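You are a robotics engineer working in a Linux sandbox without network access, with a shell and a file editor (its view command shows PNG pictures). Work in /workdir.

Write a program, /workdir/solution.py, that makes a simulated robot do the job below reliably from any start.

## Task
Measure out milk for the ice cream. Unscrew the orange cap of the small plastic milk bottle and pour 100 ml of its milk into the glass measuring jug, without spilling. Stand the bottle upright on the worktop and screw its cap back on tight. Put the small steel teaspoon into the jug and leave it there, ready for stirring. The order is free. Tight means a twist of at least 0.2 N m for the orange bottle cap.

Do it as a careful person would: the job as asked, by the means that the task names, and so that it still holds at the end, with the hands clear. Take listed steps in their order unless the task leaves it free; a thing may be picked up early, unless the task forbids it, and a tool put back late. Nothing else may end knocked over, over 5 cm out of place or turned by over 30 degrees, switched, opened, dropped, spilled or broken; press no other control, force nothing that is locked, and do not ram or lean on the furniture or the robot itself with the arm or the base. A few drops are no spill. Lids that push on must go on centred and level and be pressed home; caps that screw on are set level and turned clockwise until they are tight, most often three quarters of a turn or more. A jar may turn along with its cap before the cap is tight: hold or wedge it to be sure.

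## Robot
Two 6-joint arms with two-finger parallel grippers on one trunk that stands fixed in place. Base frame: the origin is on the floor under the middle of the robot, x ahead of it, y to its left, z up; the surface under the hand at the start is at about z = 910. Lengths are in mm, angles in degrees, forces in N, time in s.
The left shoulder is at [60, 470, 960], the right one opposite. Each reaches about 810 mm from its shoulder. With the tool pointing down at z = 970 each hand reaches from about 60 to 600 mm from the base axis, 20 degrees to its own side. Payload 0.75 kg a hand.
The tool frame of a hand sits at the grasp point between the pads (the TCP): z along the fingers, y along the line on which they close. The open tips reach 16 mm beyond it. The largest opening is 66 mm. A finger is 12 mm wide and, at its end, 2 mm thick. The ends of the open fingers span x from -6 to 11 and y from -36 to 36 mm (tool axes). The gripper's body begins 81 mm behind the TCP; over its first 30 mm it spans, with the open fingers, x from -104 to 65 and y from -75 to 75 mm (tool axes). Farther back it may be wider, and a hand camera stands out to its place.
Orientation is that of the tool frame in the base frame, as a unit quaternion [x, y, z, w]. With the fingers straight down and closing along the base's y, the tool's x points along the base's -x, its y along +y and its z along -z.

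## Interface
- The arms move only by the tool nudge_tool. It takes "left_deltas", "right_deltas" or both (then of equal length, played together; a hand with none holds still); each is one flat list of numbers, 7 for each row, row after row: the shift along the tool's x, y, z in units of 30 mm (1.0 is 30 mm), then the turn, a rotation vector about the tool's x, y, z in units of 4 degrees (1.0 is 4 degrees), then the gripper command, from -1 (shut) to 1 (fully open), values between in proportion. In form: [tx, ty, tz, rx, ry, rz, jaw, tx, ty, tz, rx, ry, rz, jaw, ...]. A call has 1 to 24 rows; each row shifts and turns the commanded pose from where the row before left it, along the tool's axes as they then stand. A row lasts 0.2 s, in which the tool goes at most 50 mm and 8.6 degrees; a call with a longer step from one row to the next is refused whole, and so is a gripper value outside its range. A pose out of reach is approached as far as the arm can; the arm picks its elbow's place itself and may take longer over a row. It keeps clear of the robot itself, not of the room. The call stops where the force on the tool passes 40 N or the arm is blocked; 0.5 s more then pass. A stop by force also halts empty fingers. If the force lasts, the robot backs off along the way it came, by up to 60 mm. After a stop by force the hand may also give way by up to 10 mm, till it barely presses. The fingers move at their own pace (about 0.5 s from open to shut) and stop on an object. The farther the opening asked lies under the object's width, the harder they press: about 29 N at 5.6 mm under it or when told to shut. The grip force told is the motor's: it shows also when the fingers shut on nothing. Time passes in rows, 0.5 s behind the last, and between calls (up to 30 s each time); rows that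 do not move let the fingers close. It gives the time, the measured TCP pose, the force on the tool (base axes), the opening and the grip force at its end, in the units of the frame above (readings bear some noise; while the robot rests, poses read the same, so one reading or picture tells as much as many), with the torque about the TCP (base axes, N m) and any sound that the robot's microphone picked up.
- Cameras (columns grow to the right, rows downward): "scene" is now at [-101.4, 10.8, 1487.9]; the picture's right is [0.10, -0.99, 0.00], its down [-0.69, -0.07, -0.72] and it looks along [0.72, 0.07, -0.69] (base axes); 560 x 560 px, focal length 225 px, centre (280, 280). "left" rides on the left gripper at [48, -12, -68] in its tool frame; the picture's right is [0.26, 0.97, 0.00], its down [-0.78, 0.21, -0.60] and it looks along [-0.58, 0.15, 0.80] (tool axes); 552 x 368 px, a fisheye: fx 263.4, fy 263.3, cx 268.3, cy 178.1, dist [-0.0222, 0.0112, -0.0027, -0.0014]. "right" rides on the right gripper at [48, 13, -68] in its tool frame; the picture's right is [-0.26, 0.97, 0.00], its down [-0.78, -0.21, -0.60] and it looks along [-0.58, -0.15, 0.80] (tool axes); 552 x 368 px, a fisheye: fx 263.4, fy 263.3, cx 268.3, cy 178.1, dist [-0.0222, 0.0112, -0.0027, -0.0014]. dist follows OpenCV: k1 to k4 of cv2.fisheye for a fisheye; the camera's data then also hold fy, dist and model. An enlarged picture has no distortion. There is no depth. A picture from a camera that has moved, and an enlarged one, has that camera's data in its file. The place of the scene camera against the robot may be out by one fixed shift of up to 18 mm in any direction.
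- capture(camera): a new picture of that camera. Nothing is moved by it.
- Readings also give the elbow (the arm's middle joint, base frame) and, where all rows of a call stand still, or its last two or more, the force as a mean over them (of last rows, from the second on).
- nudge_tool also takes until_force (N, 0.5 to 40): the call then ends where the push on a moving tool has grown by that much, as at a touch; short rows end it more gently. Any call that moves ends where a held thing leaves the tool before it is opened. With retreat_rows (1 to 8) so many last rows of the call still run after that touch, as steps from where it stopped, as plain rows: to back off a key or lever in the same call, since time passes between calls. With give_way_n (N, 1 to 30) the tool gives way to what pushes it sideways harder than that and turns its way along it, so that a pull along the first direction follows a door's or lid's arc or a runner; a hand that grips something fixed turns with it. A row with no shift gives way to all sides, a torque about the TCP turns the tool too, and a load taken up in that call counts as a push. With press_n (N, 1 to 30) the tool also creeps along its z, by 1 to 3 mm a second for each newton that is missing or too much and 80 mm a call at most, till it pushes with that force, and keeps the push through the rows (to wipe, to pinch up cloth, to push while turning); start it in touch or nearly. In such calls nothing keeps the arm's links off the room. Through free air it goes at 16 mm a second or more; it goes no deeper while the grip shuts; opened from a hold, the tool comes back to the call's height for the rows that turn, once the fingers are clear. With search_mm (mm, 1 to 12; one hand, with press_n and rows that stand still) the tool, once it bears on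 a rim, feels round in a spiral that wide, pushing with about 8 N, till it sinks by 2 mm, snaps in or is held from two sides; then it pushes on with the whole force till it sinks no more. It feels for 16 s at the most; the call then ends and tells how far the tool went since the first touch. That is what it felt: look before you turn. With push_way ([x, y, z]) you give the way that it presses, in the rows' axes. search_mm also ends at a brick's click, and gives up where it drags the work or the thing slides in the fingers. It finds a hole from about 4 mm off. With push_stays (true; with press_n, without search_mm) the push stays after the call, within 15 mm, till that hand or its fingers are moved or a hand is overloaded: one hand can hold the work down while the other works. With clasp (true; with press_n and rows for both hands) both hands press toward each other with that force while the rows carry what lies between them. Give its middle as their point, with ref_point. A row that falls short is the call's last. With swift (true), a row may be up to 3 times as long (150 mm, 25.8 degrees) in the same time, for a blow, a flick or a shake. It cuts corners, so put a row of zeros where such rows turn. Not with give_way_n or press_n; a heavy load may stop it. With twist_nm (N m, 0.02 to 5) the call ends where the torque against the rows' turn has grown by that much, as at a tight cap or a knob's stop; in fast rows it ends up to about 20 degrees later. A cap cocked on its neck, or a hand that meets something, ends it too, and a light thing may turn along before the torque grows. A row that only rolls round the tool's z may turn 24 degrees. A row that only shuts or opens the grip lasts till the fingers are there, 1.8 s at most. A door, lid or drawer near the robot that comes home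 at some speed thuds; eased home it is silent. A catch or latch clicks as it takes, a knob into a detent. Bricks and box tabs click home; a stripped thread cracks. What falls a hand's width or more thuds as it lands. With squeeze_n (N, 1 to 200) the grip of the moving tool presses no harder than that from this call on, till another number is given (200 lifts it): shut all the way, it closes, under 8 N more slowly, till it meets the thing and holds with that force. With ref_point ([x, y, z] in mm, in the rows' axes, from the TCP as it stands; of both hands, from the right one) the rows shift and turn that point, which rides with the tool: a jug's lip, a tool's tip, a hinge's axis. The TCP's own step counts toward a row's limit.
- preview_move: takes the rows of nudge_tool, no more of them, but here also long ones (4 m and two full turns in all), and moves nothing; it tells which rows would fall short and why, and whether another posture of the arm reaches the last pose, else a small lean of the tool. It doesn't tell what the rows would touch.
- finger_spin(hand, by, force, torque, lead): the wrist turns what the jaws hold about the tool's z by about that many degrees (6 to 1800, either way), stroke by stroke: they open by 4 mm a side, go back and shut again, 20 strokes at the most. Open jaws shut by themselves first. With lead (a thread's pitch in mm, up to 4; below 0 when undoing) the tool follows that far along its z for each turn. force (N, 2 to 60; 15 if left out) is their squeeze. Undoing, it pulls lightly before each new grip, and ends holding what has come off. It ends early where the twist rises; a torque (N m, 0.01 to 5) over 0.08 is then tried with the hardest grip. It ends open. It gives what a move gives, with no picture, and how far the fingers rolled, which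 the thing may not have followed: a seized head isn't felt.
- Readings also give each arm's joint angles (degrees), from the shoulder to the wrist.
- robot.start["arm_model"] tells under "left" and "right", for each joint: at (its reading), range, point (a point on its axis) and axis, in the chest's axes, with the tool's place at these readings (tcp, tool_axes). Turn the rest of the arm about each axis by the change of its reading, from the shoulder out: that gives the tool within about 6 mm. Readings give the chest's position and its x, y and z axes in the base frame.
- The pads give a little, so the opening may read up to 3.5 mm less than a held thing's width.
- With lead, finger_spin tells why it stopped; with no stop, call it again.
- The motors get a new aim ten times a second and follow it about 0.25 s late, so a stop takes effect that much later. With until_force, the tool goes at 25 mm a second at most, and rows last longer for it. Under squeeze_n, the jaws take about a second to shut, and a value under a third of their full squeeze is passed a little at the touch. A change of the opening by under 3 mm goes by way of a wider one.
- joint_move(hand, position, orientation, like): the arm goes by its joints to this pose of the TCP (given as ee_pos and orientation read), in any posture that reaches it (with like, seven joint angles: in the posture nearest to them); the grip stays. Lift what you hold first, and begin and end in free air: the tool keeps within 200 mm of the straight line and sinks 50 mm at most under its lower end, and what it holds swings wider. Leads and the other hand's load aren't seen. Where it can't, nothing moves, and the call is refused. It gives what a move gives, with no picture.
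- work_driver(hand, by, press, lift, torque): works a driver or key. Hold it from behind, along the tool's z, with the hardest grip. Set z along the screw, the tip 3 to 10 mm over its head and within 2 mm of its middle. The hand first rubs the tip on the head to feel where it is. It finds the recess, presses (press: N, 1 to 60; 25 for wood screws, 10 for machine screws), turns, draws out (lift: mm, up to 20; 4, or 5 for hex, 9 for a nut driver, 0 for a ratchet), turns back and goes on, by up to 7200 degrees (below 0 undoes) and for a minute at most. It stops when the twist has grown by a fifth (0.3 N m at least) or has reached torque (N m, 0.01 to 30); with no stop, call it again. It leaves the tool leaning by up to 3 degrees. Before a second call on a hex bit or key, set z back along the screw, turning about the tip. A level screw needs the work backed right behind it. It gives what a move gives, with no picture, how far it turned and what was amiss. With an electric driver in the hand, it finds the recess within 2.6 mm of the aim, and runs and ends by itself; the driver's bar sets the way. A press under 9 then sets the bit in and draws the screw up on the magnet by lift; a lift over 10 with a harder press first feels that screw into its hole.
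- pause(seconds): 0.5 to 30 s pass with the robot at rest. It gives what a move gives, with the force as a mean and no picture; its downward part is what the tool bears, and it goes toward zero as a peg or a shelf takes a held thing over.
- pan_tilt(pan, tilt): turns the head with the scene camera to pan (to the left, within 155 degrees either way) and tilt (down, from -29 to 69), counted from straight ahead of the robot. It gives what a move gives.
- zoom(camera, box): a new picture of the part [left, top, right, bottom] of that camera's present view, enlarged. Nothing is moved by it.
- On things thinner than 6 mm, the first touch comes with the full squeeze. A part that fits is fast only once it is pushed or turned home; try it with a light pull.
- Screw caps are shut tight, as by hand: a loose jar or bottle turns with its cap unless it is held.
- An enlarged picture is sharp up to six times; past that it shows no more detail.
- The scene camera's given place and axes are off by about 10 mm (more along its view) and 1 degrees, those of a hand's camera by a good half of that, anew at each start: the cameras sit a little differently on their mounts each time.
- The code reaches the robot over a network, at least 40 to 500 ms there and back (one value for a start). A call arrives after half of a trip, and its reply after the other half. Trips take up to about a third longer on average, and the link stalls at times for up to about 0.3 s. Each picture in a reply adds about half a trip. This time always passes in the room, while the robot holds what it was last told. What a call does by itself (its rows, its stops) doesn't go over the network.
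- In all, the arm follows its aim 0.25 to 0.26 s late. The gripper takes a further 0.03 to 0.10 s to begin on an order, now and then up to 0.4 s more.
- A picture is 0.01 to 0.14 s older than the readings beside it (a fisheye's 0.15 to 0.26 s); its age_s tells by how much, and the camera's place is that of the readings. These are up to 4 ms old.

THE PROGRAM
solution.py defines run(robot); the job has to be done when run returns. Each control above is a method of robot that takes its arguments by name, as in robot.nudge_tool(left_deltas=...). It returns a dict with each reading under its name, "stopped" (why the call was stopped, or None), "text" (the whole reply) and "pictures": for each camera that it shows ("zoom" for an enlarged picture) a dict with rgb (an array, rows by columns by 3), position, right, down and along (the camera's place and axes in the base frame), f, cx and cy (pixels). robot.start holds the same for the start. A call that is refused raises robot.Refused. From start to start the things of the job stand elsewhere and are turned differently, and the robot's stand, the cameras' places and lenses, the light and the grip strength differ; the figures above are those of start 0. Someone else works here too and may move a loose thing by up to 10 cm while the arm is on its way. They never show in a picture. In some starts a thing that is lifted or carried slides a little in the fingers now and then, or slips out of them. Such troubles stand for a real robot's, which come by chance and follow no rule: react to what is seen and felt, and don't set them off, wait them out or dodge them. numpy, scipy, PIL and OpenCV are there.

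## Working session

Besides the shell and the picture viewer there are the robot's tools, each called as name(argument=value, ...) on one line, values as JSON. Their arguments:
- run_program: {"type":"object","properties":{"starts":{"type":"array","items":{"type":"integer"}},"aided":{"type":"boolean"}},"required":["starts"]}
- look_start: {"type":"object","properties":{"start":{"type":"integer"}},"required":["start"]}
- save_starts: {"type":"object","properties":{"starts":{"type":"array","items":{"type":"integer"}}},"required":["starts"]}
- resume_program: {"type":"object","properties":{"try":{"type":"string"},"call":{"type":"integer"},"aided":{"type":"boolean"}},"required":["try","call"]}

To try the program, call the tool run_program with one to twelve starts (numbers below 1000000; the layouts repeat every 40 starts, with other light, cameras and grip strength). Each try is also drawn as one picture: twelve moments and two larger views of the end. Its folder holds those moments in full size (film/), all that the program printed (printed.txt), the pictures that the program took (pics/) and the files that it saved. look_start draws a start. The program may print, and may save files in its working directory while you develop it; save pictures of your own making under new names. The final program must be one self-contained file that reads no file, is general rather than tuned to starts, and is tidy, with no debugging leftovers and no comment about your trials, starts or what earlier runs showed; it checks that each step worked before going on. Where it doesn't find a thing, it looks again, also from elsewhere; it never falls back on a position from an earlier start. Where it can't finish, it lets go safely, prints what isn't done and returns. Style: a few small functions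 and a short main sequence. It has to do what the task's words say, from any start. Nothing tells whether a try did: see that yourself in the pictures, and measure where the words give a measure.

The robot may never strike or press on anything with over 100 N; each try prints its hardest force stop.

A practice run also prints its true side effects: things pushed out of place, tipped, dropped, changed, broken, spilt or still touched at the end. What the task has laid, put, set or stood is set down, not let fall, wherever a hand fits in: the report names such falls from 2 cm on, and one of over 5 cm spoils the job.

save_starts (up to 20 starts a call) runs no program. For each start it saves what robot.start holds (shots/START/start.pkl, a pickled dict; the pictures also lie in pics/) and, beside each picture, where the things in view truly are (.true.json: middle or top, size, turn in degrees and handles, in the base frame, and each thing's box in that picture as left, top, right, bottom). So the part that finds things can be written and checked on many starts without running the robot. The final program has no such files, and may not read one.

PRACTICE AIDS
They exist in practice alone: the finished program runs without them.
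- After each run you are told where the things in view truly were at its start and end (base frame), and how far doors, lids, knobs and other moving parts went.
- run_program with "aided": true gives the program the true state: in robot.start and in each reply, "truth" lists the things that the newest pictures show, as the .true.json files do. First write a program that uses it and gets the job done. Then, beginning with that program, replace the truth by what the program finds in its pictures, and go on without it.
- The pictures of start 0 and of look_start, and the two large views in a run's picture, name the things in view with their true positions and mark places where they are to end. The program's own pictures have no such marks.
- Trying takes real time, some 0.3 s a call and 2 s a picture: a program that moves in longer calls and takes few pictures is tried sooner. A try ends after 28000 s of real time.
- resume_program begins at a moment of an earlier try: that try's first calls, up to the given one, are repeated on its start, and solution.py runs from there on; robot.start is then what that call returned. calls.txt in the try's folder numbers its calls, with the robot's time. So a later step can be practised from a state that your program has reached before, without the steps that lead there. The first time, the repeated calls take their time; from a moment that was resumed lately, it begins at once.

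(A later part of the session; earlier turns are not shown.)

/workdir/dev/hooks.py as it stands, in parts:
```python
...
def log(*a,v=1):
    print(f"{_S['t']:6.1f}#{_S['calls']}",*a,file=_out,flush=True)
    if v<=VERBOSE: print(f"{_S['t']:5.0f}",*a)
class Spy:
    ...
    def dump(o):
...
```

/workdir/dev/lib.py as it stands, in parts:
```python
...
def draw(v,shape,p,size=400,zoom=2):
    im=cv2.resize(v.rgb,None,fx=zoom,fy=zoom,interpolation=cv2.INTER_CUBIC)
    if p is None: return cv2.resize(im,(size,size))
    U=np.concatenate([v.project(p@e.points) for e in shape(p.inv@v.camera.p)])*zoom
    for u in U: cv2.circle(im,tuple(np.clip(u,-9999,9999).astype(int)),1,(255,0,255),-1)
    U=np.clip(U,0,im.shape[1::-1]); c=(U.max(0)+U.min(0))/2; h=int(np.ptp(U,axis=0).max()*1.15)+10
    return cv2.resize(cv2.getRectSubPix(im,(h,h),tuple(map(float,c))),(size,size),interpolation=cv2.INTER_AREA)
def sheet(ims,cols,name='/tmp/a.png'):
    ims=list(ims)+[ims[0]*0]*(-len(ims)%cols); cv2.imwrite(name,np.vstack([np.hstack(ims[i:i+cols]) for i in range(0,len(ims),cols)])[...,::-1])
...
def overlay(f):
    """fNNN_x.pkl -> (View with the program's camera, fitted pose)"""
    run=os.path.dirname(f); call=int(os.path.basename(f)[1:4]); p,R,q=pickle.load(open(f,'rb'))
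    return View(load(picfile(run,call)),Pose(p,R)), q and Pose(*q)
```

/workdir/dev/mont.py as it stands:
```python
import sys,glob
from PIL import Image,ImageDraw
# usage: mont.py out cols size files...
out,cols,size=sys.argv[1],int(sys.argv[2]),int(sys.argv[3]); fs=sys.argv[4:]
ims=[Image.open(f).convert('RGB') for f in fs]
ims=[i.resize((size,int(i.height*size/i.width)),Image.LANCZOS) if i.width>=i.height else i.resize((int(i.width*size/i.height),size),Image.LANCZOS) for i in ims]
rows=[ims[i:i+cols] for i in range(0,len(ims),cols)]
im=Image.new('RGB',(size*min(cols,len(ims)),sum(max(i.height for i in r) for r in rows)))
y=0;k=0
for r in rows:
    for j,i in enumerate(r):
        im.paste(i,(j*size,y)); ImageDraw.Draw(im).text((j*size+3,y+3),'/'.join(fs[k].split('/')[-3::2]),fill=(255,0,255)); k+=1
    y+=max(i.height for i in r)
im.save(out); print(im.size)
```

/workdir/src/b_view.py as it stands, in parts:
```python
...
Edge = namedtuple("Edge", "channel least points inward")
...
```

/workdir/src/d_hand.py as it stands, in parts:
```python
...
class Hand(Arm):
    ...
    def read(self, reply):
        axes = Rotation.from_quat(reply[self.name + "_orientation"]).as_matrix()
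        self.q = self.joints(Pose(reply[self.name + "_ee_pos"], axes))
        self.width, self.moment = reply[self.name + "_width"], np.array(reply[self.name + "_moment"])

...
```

run_program(starts=[14,1,33], aided=true)

```text
start 14: the program ran to its end; ended at 311 s after 213 calls; force stops 0; side effects: small milk/cap is still touched; picture: runs/037_start14/film.png
truly, at the start (base frame, mm): small milk bottle middle [595.0, 10.0, 1000.0], turned -21.0 degrees; glass measuring jug middle [607.0, 180.0, 968.0], turned -107.0 degrees; quartz worktop top [630.0, 60.0, 910.0], turned -90.0 degrees; teaspoon middle [350.0, 84.0, 917.0], turned 91.0 degrees; steel pot middle [661.0, 566.0, 1000.0], turned -64.0 degrees; top right drawer unit drawer middle [472.0, -606.0, 779.0], slid to 0.0 (shut 0.0, open 475.0)
truly, at the end (base frame, mm): small milk bottle middle [354.0, -114.0, 1000.0], turned 5.0 degrees; glass measuring jug middle [607.0, 180.0, 968.0], turned -107.0 degrees; quartz worktop top [630.0, 60.0, 910.0], turned -90.0 degrees; teaspoon middle [603.0, 152.0, 958.0], turned 128.0 degrees; orange bottle cap middle [296.0, -467.0, 1148.0], turned 96.0 degrees; steel pot middle [661.0, 566.0, 1000.0], turned -64.0 degrees; top right drawer unit drawer middle [472.0, -606.0, 779.0], slid to 0.0 (shut 0.0, open 475.0)
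truly, parts that move: top right drawer unit drawer slides from 0 (shut) to 475 (open) mm: 0 at the start, 0 to 0 on the way, 0 at the end
Trying again, as the bottle was not where it had been.
Trying again, as the bottle was not where it had been.
  301 the bottle could not be lifted safely
  310  ~~~~~~~~~~~^^^^^^^^^
  File "solution.py", line 901, in take_bottle
    bottle = hand.own(scene.look_for(BOTTLE))
                      ~~~~~~~~~~~~~~^^^^^^^^
  File "solution.py", line 705, in look_for
    raise Failed(f"the {thing.name} was not found")
<run_path>.Failed: the bottle was not found

start 1: the program ran to its end; ended at 198 s after 109 calls; force stops 0; side effects: none; picture: runs/037_start1/film.png
truly, at the start (base frame, mm): small milk bottle middle [538.0, -357.0, 1000.0], turned 29.0 degrees; glass measuring jug middle [589.0, -43.0, 968.0], turned -93.0 degrees; quartz worktop top [630.0, -90.0, 910.0], turned -90.0 degrees; teaspoon middle [406.0, 71.0, 917.0], turned 154.0 degrees; orange bottle cap middle [538.0, -357.0, 1085.0], turned 29.0 degrees; steel pot middle [661.0, 416.0, 1000.0], turned -64.0 degrees; black pot trivet middle [620.0, 500.0, 919.0], turned -90.0 degrees; top left drawer unit drawer middle [472.0, 572.0, 779.0], slid to 0.0 (shut 0.0, open 475.0); short wooden spoon middle [610.0, 662.0, 918.0], turned 0.0 degrees
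truly, at the end (base frame, mm): small milk bottle middle [538.0, -357.0, 1000.0], turned 29.0 degrees; glass measuring jug middle [589.0, -43.0, 968.0], turned -93.0 degrees; quartz worktop top [630.0, -90.0, 910.0], turned -90.0 degrees; teaspoon middle [415.0, 32.0, 917.0], turned 20.0 degrees; steel pot middle [661.0, 416.0, 1000.0], turned -64.0 degrees; latex finger cot middle [766.0, -49.0, 916.0], turned -28.0 degrees; short whisk middle [720.0, 278.0, 937.0], turned 2.0 degrees; black pot trivet middle [620.0, 500.0, 919.0], turned -90.0 degrees; top left drawer unit drawer middle [472.0, 572.0, 779.0], slid to 0.0 (shut 0.0, open 475.0); orange bottle cap middle [538.0, -357.0, 1085.0], turned 29.0 degrees
truly, parts that move: top left drawer unit drawer slides from 0 (shut) to 475 (open) mm: 0 at the start, 0 to 0 on the way, 0 at the end; left base cupboard door turns from 0 (shut) to 108 (open) degrees: 0 at the start, 0 to 0 on the way, 0 at the end
Trying again, as the teaspoon was not in the fingers.
Trying again, as the hand did not see the teaspoon.
Trying again, as the hand did not see the teaspoon.
  197 , in retry
    return step(*arguments)
  File "solution.py", line 858, in put_spoon_in_jug
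    pick_spoon(scene, hand)
    ~~~~~~~~~~^^^^^^^^^^^^^
  File "solution.py", line 810, in pick_spoon
    raise Failed("the hand did not see the teaspoon")
<run_path>.Failed: the hand did not see the teaspoon

start 33: the program ran to its end; ended at 285 s after 182 calls; force stops 0; side effects: none; picture: runs/037_start33/film.png
truly, at the start (base frame, mm): small milk bottle middle [592.0, -264.0, 1000.0], turned -154.0 degrees; glass measuring jug middle [611.0, 29.0, 968.0], turned 100.0 degrees; quartz worktop top [630.0, -90.0, 910.0], turned -90.0 degrees; teaspoon middle [336.0, -18.0, 917.0], turned -115.0 degrees; orange bottle cap middle [592.0, -264.0, 1085.0], turned -154.0 degrees; steel pot middle [661.0, 416.0, 1000.0], turned -64.0 degrees; black pot trivet middle [620.0, 500.0, 919.0], turned -90.0 degrees; top left drawer unit drawer middle [472.0, 572.0, 779.0], slid to 0.0 (shut 0.0, open 475.0)
truly, at the end (base frame, mm): small milk bottle middle [361.0, -120.0, 1000.0], turned -127.0 degrees; glass measuring jug middle [611.0, 29.0, 968.0], turned 100.0 degrees; quartz worktop top [630.0, -90.0, 910.0], turned -90.0 degrees; teaspoon middle [612.0, 50.0, 957.0], turned 125.0 degrees; orange bottle cap middle [361.0, -120.0, 1085.0], turned -127.0 degrees
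truly, parts that move: top left drawer unit drawer slides from 0 (shut) to 475 (open) mm: 0 at the start, 0 to 0 on the way, 0 at the end; left base cupboard door turns from 0 (shut) to 108 (open) degrees: 0 at the start, 0 to 0 on the way, 0 at the end; kitchen scale tare button slides from 0 (shut) to 2 (open) mm: -0 at the start, -0 to -0 on the way, -0 at the end
Trying again, as the bottle was not where it had been.
Trying again, as the bottle was not where it had been.
Trying again, as the bottle was not where it had been.
  284 y
    return step(*arguments)
  File "solution.py", line 1110, in open_bottle
    take_bottle(scene, pourer)
    ~~~~~~~~~~~^^^^^^^^^^^^^^^
  File "solution.py", line 912, in take_bottle
    raise Failed("the bottle was not where it had been")
<run_path>.Failed: the bottle was not where it had been
```

```bash
cd /workdir && f(){ sed 's/ M=\[[^]]*\]//; s/ F=\[[^]]*\]//; s/ dR=\[[^]]*\]//; s/  */ /g; s/array//g' | cut -c1-150; }; sed -n '/MARK m0/,/Traceback/p' runs/037_start33/log.txt | grep  "find\|grip\|slack" | f | sed -n '18,52p'
```

```text
 129.2#94 r slack [ 0.1 0.2 -1.2 0.6 0.7 2.4] [ 368.6 -113.8]
 134.0#96 find bottle 0.69 [ 367.1 -114.4 907.4] r[-1.8 -1.4 -0.3] bottle:[361.0, -120.0, 1000.0],-127.0,0
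 134.0#96 r slack [-0.6 0.4 -1.9 1.8 1.9 2.1] [ 361.1 -112.3]
 134.0#97 find bottle 0.64 [ 369.7 -126.8 901.9] r[ 0.2 0.6 -0. ] bottle:[361.0, -120.0, 1000.0],-127.0,0
 144.5#101 find bottle 0.8 [ 366.5 -134. 920.1] r[-1.1 -0.4 -0. ] bottle:[361.0, -120.0, 1000.0],-127.0,0
 144.5#101 l slack [-0. 0.1 -0.1 3.9 -2.2 1.8] [ 364.1 -132.9]
 146.2#103 find bottle 0.72 [ 363.2 -131.9 909.1] r[0.2 0.1 0. ] bottle:[361.0, -120.0, 1000.0],-127.0,0
 146.2#103 l slack [-0. 0. -0.1 3.9 -2.2 1.8] [ 363.7 -132.2]
 148.6#105 find bottle 0.72 [ 359.9 -129.9 910.6] r[0.1 0.7 0.1] bottle:[361.0, -120.0, 1000.0],-127.0,0
 148.6#105 l slack [-0. 0.1 -0.1 3.8 -2.2 1.8] [ 362.1 -131.8]
 150.6#107 find bottle 0.65 [ 359. -129.3 910.3] r[0.7 0.5 0.1] bottle:[361.0, -120.0, 1000.0],-127.0,0
 150.6#107 l slack [-0.2 0.2 -0.2 3.8 -2. 1.9] [ 363. -130.5]
 153.9#111 find bottle 0.56 [ 360.5 -129.1 910. ] r[0.5 0.5 0.4] bottle:[361.0, -120.0, 1000.0],-127.0,0
 168.8#117 find jug 0.77 [609.3 47.6 910. ] r[ 0. 0. 99.6] ng jug:[611.0, 29.0, 968.0],100.0,0
 168.8#118 find bottle 0.64 [ 369.7 -127. 901.8] r[ 0.2 0.6 -0.1] bottle:[361.0, -120.0, 1000.0],-127.0,0
 174.7#121 find bottle 0.63 [ 360.8 -116.9 909.7] r[-0.1 1.7 -0.1] bottle:[361.0, -120.0, 1000.0],-127.0,0
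 174.7#121 r slack [-0.6 0.4 -1.8 1.5 1.8 2.2] [ 365.7 -117.6]
 179.7#123 find bottle 0.7 [ 363. -116.1 909.5] r[-1.7 -0.2 -0.3] bottle:[361.0, -120.0, 1000.0],-127.0,0
 179.7#123 r slack [-1.1 0.6 -2.3 1.7 2.1 1.9] [ 364.5 -114.5]
 179.7#124 find bottle 0.64 [ 369.8 -127.1 901.5] r[ 0.2 0.7 -0.2] bottle:[361.0, -120.0, 1000.0],-127.0,0
 189.9#128 find bottle 0.75 [ 366.1 -132.1 910. ] r[ 0. 0. -0.2] bottle:[361.0, -120.0, 1000.0],-127.0,0
 189.9#128 l slack [-0.2 0.2 -0.2 3.8 -2. 1.9] [ 366. -132.2]
 191.5#130 find bottle 0.75 [ 365.7 -132.1 910.2] r[-0.1 -0.1 -0.2] bottle:[361.0, -120.0, 1000.0],-127.0,0
 191.5#130 l slack [-0.2 0.2 -0.2 3.9 -2. 1.9] [ 365.6 -131.9]
 194.0#132 find bottle 0.71 [ 361.7 -128.9 910.3] r[ 0.5 0.5 -0.2] bottle:[361.0, -120.0, 1000.0],-127.0,0
 194.0#132 l slack [-0.2 0.3 -0.3 3.9 -1.9 1.9] [ 365. -130.6]
 198.0#136 find bottle 0.58 [ 378.8 -134.9 915.4] r[-0.6 -4.4 -0.1] bottle:[361.0, -120.0, 1000.0],-127.0,0
 213.0#142 find jug 0.77 [609.4 47.6 910. ] r[ 0. -0. 99.6] ng jug:[611.0, 29.0, 968.0],100.0,0
 213.0#143 find bottle 0.65 [ 369.5 -126.6 902.1] r[ 0.3 0.6 -0.1] bottle:[361.0, -120.0, 1000.0],-127.0,0
 219.3#146 find bottle 0.62 [ 363.9 -119.2 910. ] r[-0.2 1.6 -0.1] bottle:[361.0, -120.0, 1000.0],-127.0,0
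 219.3#146 r slack [-1.1 0.7 -2.3 1.6 2. 1.9] [ 368.6 -118.6]
 224.7#148 find bottle 0.7 [ 365.6 -117.6 909.8] r[-1.5 -0.2 -0.1] bottle:[361.0, -120.0, 1000.0],-127.0,0
 224.7#148 r slack [-1.5 0.9 -2.7 1.8 2.3 1.8] [ 367.4 -115.9]
 224.7#149 find bottle 0.64 [ 369.8 -127.1 901.5] r[ 0.2 0.7 -0.2] bottle:[361.0, -120.0, 1000.0],-127.0,0
 236.0#154 find bottle 0.75 [ 367.2 -131.9 909.9] r[-0. -0. -0.1] bottle:[361.0, -120.0, 1000.0],-127.0,0
```

```bash
cd /workdir && f(){ sed 's/ M=\[[^]]*\]//; s/ F=\[[^]]*\]//; s/ dR=\[[^]]*\]//; s/  */ /g; s/array//g' | cut -c1-150; }; grep  "find teasp\|grip\|touch\|TEXT" runs/037_start1/log.txt | f | head -30; ls runs/037_start1/*teaspoon.jpg | tr '\n' ' '
```

```text
 4.0#17 find teaspoon 0.38 [519.6 527. 910.3] r[ -0.1 -0. -68.7] aspoon:[406.0, 71.0, 917.0],154.0,0
 4.0#18 find teaspoon 0.74 [466.4 29. 915.4] r[ -0.2 0.2 153.9] aspoon:[406.0, 71.0, 917.0],154.0,0
 34.8#24 find teaspoon 0.81 [465.8 44.2 911.1] r[ -0. 0.1 153.2] aspoon:[406.0, 71.0, 917.0],154.0,0
 38.2#26 find teaspoon 0.84 [465.3 44.5 909.7] r[ 0.3 0.1 153.4] aspoon:[406.0, 71.0, 917.0],154.0,0
 45.9#31 r touch True [0.7 0.5 7.3]
 48.9#33 r grip -1 0.0
 57.2#40 r touch True [-1.4 1.4 1.2]
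 59.2#41 r grip -0.2 25.3
 70.6#48 find teaspoon 0.74 [457.8 60. 936.1] r[ -0.1 -0.3 170. ] aspoon:[411.0, 88.0, 917.0],170.0,18
 88.3#54 find teaspoon 0.79 [487.5 81.6 909.2] r[ 0.3 0.2 172.1] aspoon:[411.0, 88.0, 917.0],170.0,18
 91.9#56 find teaspoon 0.74 [486.3 77.7 898.4] r[ 0.2 -0. 170.4] aspoon:[411.0, 88.0, 917.0],170.0,18
 100.7#62 l touch True [0.4 0.5 4.9]
 103.4#64 l grip -1 7.1
 125.0#75 l touch True [ 0.6 -1.5 4.3]
 126.6#76 l grip -0.2 25.8
 134.3#82 find teaspoon 0.71 [365. -1.2 890.9] r[-0.1 0.1 19.3] aspoon:[415.0, 32.0, 917.0],20.0,18
 144.0#85 find teaspoon 0.71 [353.9 13.4 902.7] r[ 0. -0. 18.9] aspoon:[415.0, 32.0, 917.0],20.0,18
 147.5#87 find teaspoon 0.47 [386.6 23.3 893.1] r[ 0. -0.3 20.4] aspoon:[415.0, 32.0, 917.0],20.0,18
 156.8#92 find teaspoon 0.72 [364.8 -1.4 891.4] r[-0.1 0.1 19.5] aspoon:[415.0, 32.0, 917.0],20.0,18
 167.1#95 find teaspoon 0.72 [348.8 12.7 912.9] r[ 0.2 -0. 18.1] aspoon:[415.0, 32.0, 917.0],20.0,18
 170.6#97 find teaspoon 0.49 [385. 21.4 892.3] r[ 0.1 -0.2 20.6] aspoon:[415.0, 32.0, 917.0],20.0,18
 180.0#102 find teaspoon 0.72 [364.9 -1.4 891.4] r[-0.1 0.1 19.5] aspoon:[415.0, 32.0, 917.0],20.0,18
 190.1#105 find teaspoon 0.73 [348.5 12. 911.9] r[ 0.2 0. 18. ] aspoon:[415.0, 32.0, 917.0],20.0,18
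 193.7#107 find teaspoon 0.55 [387.5 31.1 891.8] r[ 0.2 -0.2 16.9] aspoon:[415.0, 32.0, 917.0],20.0,18
 197.0#109 find teaspoon 0.55 [361.6 19.3 902. ] r[ 0. -0.3 18.5] aspoon:[415.0, 32.0, 917.0],20.0,18
runs/037_start1/f017_teaspoon.jpg runs/037_start1/f018_teaspoon.jpg runs/037_start1/f024_teaspoon.jpg runs/037_start1/f026_teaspoon.jpg runs/037_start1/f048_teaspoon.jpg runs/037_start1/f054_teaspoon.jpg runs/037_start1/f056_teaspoon.jpg runs/037_start1/f082_teaspoon.jpg runs/037_start1/f085_teaspoon.jpg runs/037_start1/f087_teaspoon.jpg runs/037_start1/f092_teaspoon.jpg runs/037_start1/f095_teaspoon.jpg runs/037_start1/f097_teaspoon.jpg runs/037_start1/f102_teaspoon.jpg runs/037_start1/f105_teaspoon.jpg runs/037_start1/f107_teaspoon.jpg runs/037_start1/f109_teaspoon.jpg 
```

```bash
cd /workdir && python3 dev/mont.py /tmp/a.png 3 520 runs/037_start1/f0{26,56,85,87}_teaspoon.jpg runs/037_start33/f{111,136}_bottle.jpg runs/037_start33/f{094,096,097}_bottle.jpg
```

```text
(1560, 1212)
```

View /tmp/a.png

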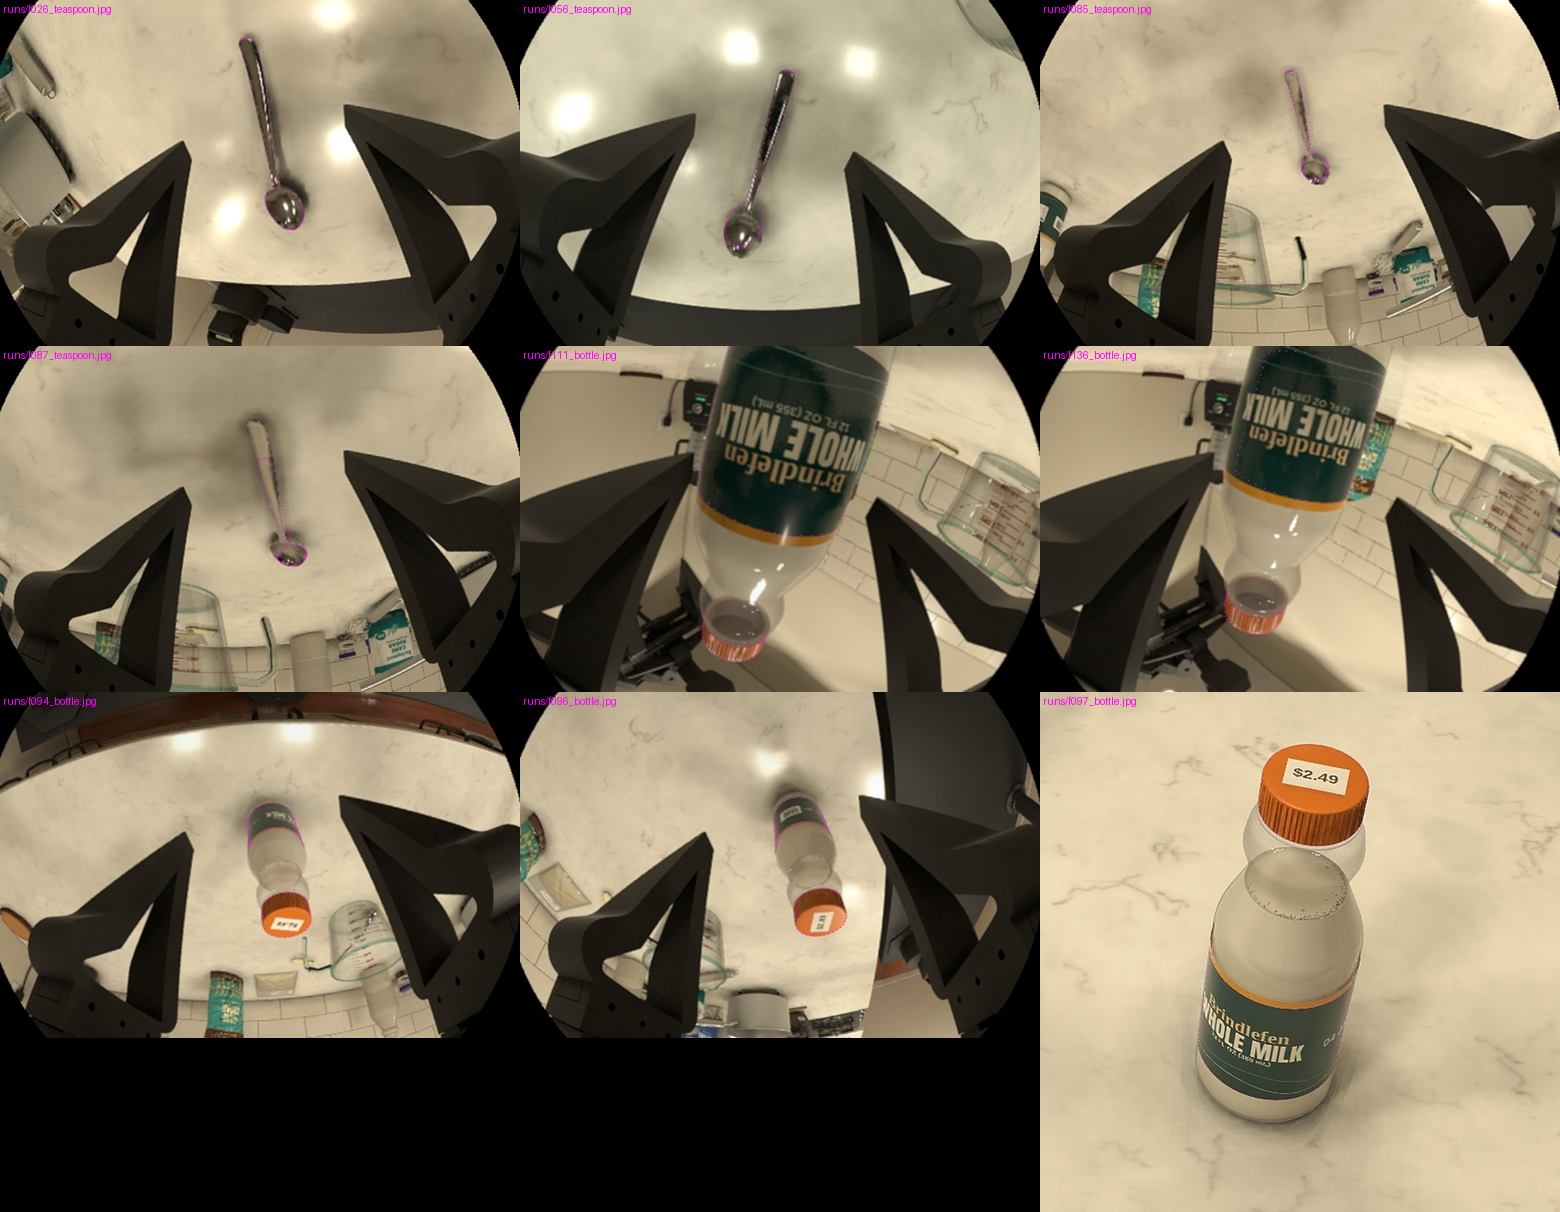

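```bash
cd /workdir && f(){ sed 's/ M=\[[^]]*\]//; s/ dR=\[[^]]*\]//; s/  */ /g; s/array//g' | cut -c1-140; }; sed -n '/#26 find/,/#36 /p' runs/037_start1/log.txt | f; echo; sed -n '/#71 /,/#78 /p' runs/037_start1/log.txt | f; echo; grep "find bottle" runs/037_start14/log.txt | cut -c8-75 | awk '$4<0.66' | head -12; grep -A9 -m1 "grip -1 5" runs/037_start14/log.txt | grep -v held_| f;  sed -n '/MARK m1/,/lifted/p' runs/037_start14/log.txt | grep -v held_ | f | head -8
```

```text
 38.2#26 find teaspoon 0.84 [465.3 44.5 909.7] r[ 0.3 0.1 153.4] aspoon:[406.0, 71.0, 917.0],154.0,0
 41.8#27 r p=[423.7 58.3 938.3] dp=[ 0.7 -0.1 -0.3] q=[ 54 47 43 3 67 -100] F=[-16.7, -24.3, -3.0] w=25.8
 42.8#28 r p=[424. 58.7 933.6] dp=[ 0.9 0.3 -0. ] q=[ 54 47 43 3 66 -100] F=[4.0, 4.4, 6.3] w=25.8
 43.8#29 r p=[424.1 59.2 931.8] dp=[1. 0.8 3.2] q=[ 54 47 44 3 66 -100] F=[10.8, 12.8, 15.9] w=26.3
 44.8#30 r p=[424. 59. 931.8] dp=[0.9 0.7 8.2] q=[ 54 47 45 3 65 -100] F=[8.9, 11.6, 16.7] w=26.3
 45.9#31 r touch True [0.7 0.5 7.3]
 47.5#32 r p=[424.3 59. 926.2] dp=[ 0.3 0. -0.7] q=[ 54 47 45 2 64 -100] F=[-1.4, -3.6, 6.0] w=0.0
 48.9#33 r grip -1 0.0
 50.5#34 r p=[423. 57.9 972.8] dp=[-0.3 0.4 6.7] q=[ 54 47 37 2 72 -100] F=[0.4, -1.4, -7.7] w=0.0
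 52.1#35 r p=[421.4 59.7 933.2] dp=[-1.6 1.3 -5.4] q=[ 54 47 43 3 66 -101] F=[-0.4, -1.5, 3.6] w=0.0
 53.1#36 r p=[421.7 59.7 930.5] dp=[-1.4 1.3 -3.1] q=[ 54 48 44 3 66 -101] F=[3.5, 4.5, 5.6] w=0.0

 120.8#71 l p=[390.6 26. 933.9] dp=[-0.3 -0.9 -0.9] q=[51 48 40 9 96 72] F=[23.9, -27.5, 3.2] w=7.0
 121.8#72 l p=[391. 25.6 930.9] dp=[ 0.1 -1.3 1.1] q=[51 48 41 9 95 72] F=[21.7, -26.6, 3.3] w=7.0
 122.9#73 l p=[391.3 25.6 930. ] dp=[ 0.4 -1.3 5.1] q=[51 47 42 9 94 72] F=[21.3, -25.3, 5.7] w=7.0
 123.9#74 l p=[391.3 25.7 930. ] dp=[ 0.4 -1.2 10.2] q=[51 46 44 9 93 72] F=[18.5, -22.6, 7.1] w=7.0
 125.0#75 l touch True [ 0.6 -1.5 4.3]
 126.6#76 l grip -0.2 25.8
 127.8#77 l p=[392.4 39.8 968.9] dp=[ 3.3 1.6 -0.6] q=[ 50 45 39 9 100 72] F=[8.4, -10.6, -2.5] w=25.8
 130.5#78 l p=[ 325.3 117.8 1142.8] dp=[ 2.4 1. -1.1] q=[ 49 26 38 10 121 75] F=[14.0, -15.2, 9.2] w=65.9

103 find bottle 0.61 [ 360.4 -126.5  910.8] r[-0.9 -2.6 -1.4] bottle
107 find bottle 0.59 [ 356.8 -123.7  909.1] r[-0.  -1.4 -1.2] bottle
117 find bottle 0.64 [ 354.9 -124.3  909.9] r[-0.3  1.  -0.1] bottle
132 find bottle 0.6 [ 341.  -134.5  910.1] r[-0.8 -2.2 -1.4] bottle:
134 find bottle 0.54 [ 342.4 -132.1  912.5] r[-0.3 -1.8 -1.1] bottle
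159 find bottle 0.61 [ 327.8 -140.8  908.8] r[-1.  -2.4 -1. ] bottle
163 find bottle 0.6 [ 328.3 -141.3  911.7] r[-1.4 -2.  -0.8] bottle:
205 find bottle 0.58 [ 359.3 -122.4  908.2] r[-0.2 -0.6 -0. ] bottle
208 find bottle 0 None bottle:[354.0, -114.0, 1000.0],5.0,0
213 find bottle 0.41 [ 740.5 -309.7  856.5] r[-1.   2.9 -0. ] bottle
 84.2#66 r grip -1 58.5
 84.2#67 r seat True 58.5 (([ 3.4, 0.2, 67.1]), ([-0.5, 0.7, -0. ])) bottle:[596.0, 10.0, 1000.0],-21.0,0
 88.3#68 r p=[532. -6.7 977.4] dp=[ 0.3 -1.2 -5.7] q=[ 54 37 82 -111 34 124] F=[12.8, 17.5, -7.9] w=58.5
 89.7#69 r p=[ 530. -6.6 1009.2] dp=[-2. 0.1 6.9] q=[ 54 34 81 -106 33 119] F=[0.8, 1.8, -12.7] w=58.5
 89.7#70 r seat True 58.5 (([ 3. , 0.2, 66.4]), ([-0.8, 1.7, -0. ])) bottle:[534.0, -14.0, 1033.0],-21.0,1
 93.0#71 r p=[ 530.1 -6.1 1117.5] dp=[-1.8 0.6 0.1] q=[ 54 27 69 -78 32 85] F=[2.7, 3.1, -11.7] w=58.5
 93.0#72 r seat True 58.5 (([ 3.1, 0.2, 66.4]), ([-0.9, 1.9, -0. ])) bottle:[534.0, -12.0, 1141.0],-20.0,1
 286.3#193 MARK m1 193
 288.6#194 l p=[ 326.2 -139.9 1011.7] dp=[ 0.5 1.7 11. ] q=[ 70 33 80 -106 33 118] F=[0.4, -1.6, -12.9] w=57.2
 288.6#195 l seat False 57.2 (([11.2, -0.9, 99.2]), ([-1. , 2.2, -0. ])) bottle:[354.0, -116.0, 1003.0],5.0,2
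 290.8#196 l p=[ 328.3 -141.9 1041. ] dp=[-1.4 0.5 1.8] q=[ 70 31 77 -93 30 104] F=[-0.4, -2.6, -13.4] w=57.2
 292.0#197 l p=[ 329.5 -143.6 1010.3] dp=[ -0.2 -1.2 -10.8] q=[ 70 34 78 -96 30 108] F=[-0.2, -2.8, 2.5] w=57.2
 292.9#198 l p=[ 329.8 -143.5 1010.2] dp=[ 0.1 -1. -6. ] q=[ 70 34 78 -98 30 109] F=[3.4, -7.3, -0.7] w=57.2
 293.7#199 l p=[ 330.1 -142.9 1010.1] dp=[ 0.4 -0.5 -1. ] q=[ 70 34 78 -99 30 111] F=[1.4, -2.0, 2.6] w=57.2
 294.5#200 l p=[ 330.2 -143. 1010.1] dp=[ 0.4 -0.5 3.9] q=[ 70 34 78 -100 31 112] F=[1.1, -2.6, 4.9] w=57.2
```

```bash
cd /workdir && cat > dev/ds.py <<'E'
"""dataset of finds: (file, View, result pose, previous result pose, truth centre, quality)"""
exec(open('/workdir/dev/lib.py').read())
import re
def finds(name,runs):
    for run in runs:
        prev=None
        for l in open(run+'/log.txt'):
            m=re.match(r'\s*[\d.]+#(\d+) find '+name+r' ([\d.]+) (.*)',l)
            if not m: continue
            f=f"{run}/f{int(m[1]):03d}_{name}.pkl"; t=re.search(r':(\[.*?\]),([-\d.]+),(\d+)',l)
            try: v,p=overlay(f)
            except Exception as e: continue
            yield f,v,p,prev,(t and (eval(t[1]),float(t[2]),int(t[3]))),float(m[2])
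            if p is not None and float(m[2])>=.55: prev=p
E
cat > /tmp/s.py <<'E'
exec(open('/workdir/dev/ds.py').read())
D=[d for d in finds('teaspoon',sorted(glob.glob('runs/03[147]_*'))+sorted(glob.glob('runs/029_*'))) if d[3] is not None and d[4]]
D=[d for d in D if d[1].lens or d[4][2]>5]
print(len(D)); pickle.dump([(f,v.rgb,v.f,v.centre,v.lens,(v.camera.p,v.camera.R),(pr.p,pr.R),t,q) for f,v,p,pr,t,q in D],open('/tmp/sp.pkl','wb'))
ims=[draw(v,lambda e:[Edge('dark',1,np.array([[0,0,0],[140,0,0],[70,25,0],[70,-25,0.]]),X)],p,260,2) for f,v,p,pr,t,q in D if t[2]>5]
sheet(ims[:24],6)
E
python3 /tmp/s.py
```

```text
52
```

View /tmp/a.png

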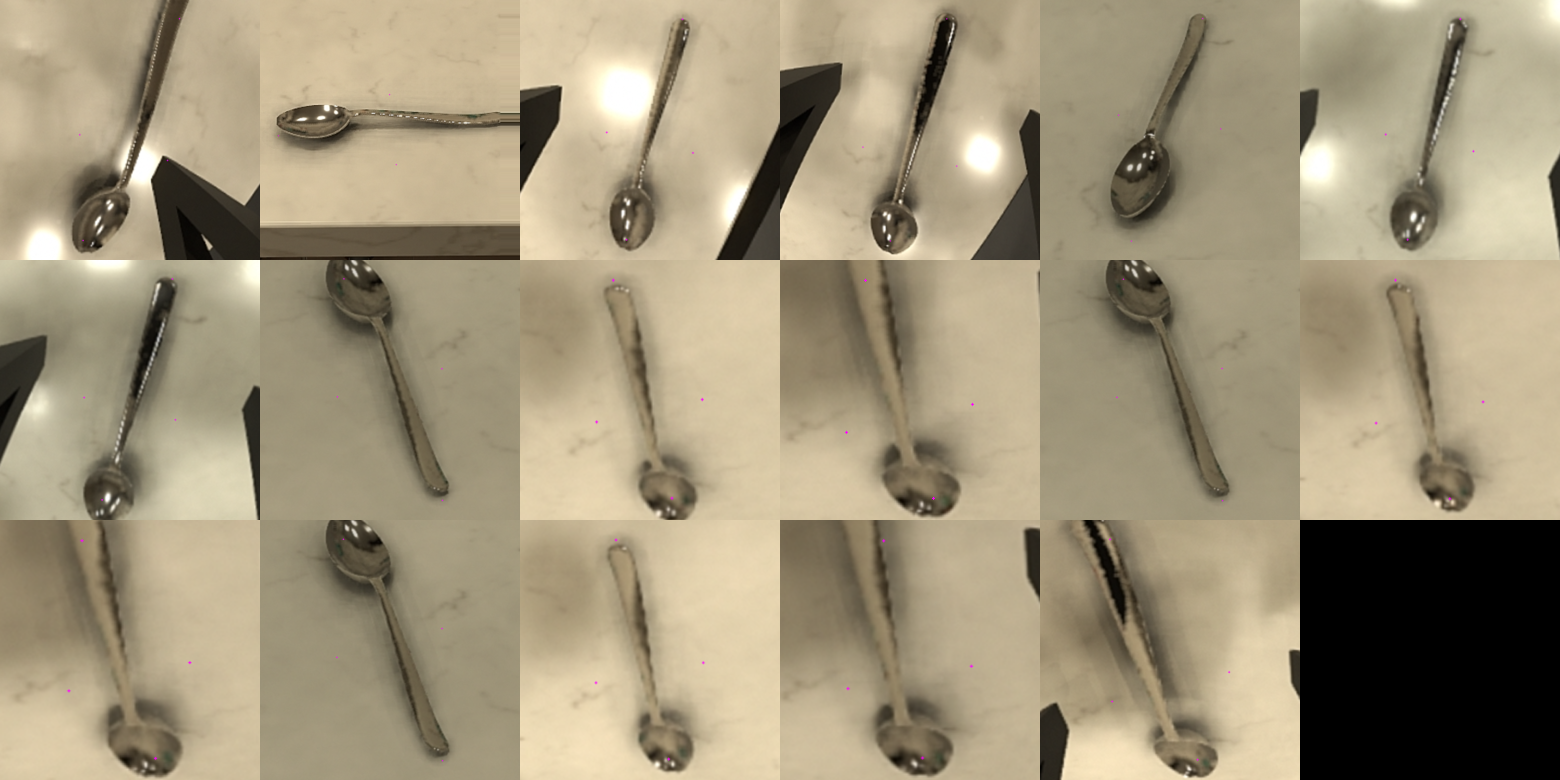

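```bash
cd /workdir && ls && ls src dev runs | head -120 && wc -l src/*.py
```

```text
__pycache__
dev
pics
runs
shots
solution.py
src
start0
tab.py
dev:
b.sh
base.py
bot.py
cal.py
cal2.py
common.py
core.py
dry.py
ds.py
fing.py
fing2.py
hand.py
hooks.py
lib.py
mk.sh
mock.py
mont.py
s011.pkl
show.sh
sub.py
t1.py
t10.py
t11.py
t12.py
t2.py
t3.py
t4.py
t5.py
t6.py
t7.py
t8.py
t9.py
u1.py
u2.py
u3.py
vis.py

runs:
002_start1
004_start3
005_start0
006_start0
007_start0
008_start0
009_start3
010_start0
011_start0
012_start0
013_start0
014_start0
015_start0
016_start0
017_start0
018_start0
019_start0
020_start0
021_start0
022_start0
023_start0
024_start41
024_start42
024_start45
024_start50
024_start55
024_start60
024_start62
024_start67
025_start0
025_start3
026_start0
027_start0
027_start26
027_start39
028_start0
028_start26
028_start39
029_start0
029_start26
029_start39
030_start0
030_start1
030_start15
030_start26
030_start39
030_start4
031_start0
031_start15
031_start26
032_start0
033_start0
034_start0
034_start14
034_start27
035_start0
036_start27
037_start1
037_start14
037_start33

src:
a_base.py
b_view.py
c_shapes.py
d_hand.py
e_scene.py
f_spoon.py
g_bottle.py
h_cap.py
i_pour.py
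   86 src/a_base.py
  101 src/b_view.py
  218 src/c_shapes.py
  262 src/d_hand.py
   78 src/e_scene.py
  121 src/f_spoon.py
  136 src/g_bottle.py
  112 src/h_cap.py
   14 src/i_pour.py
 1128 total
```

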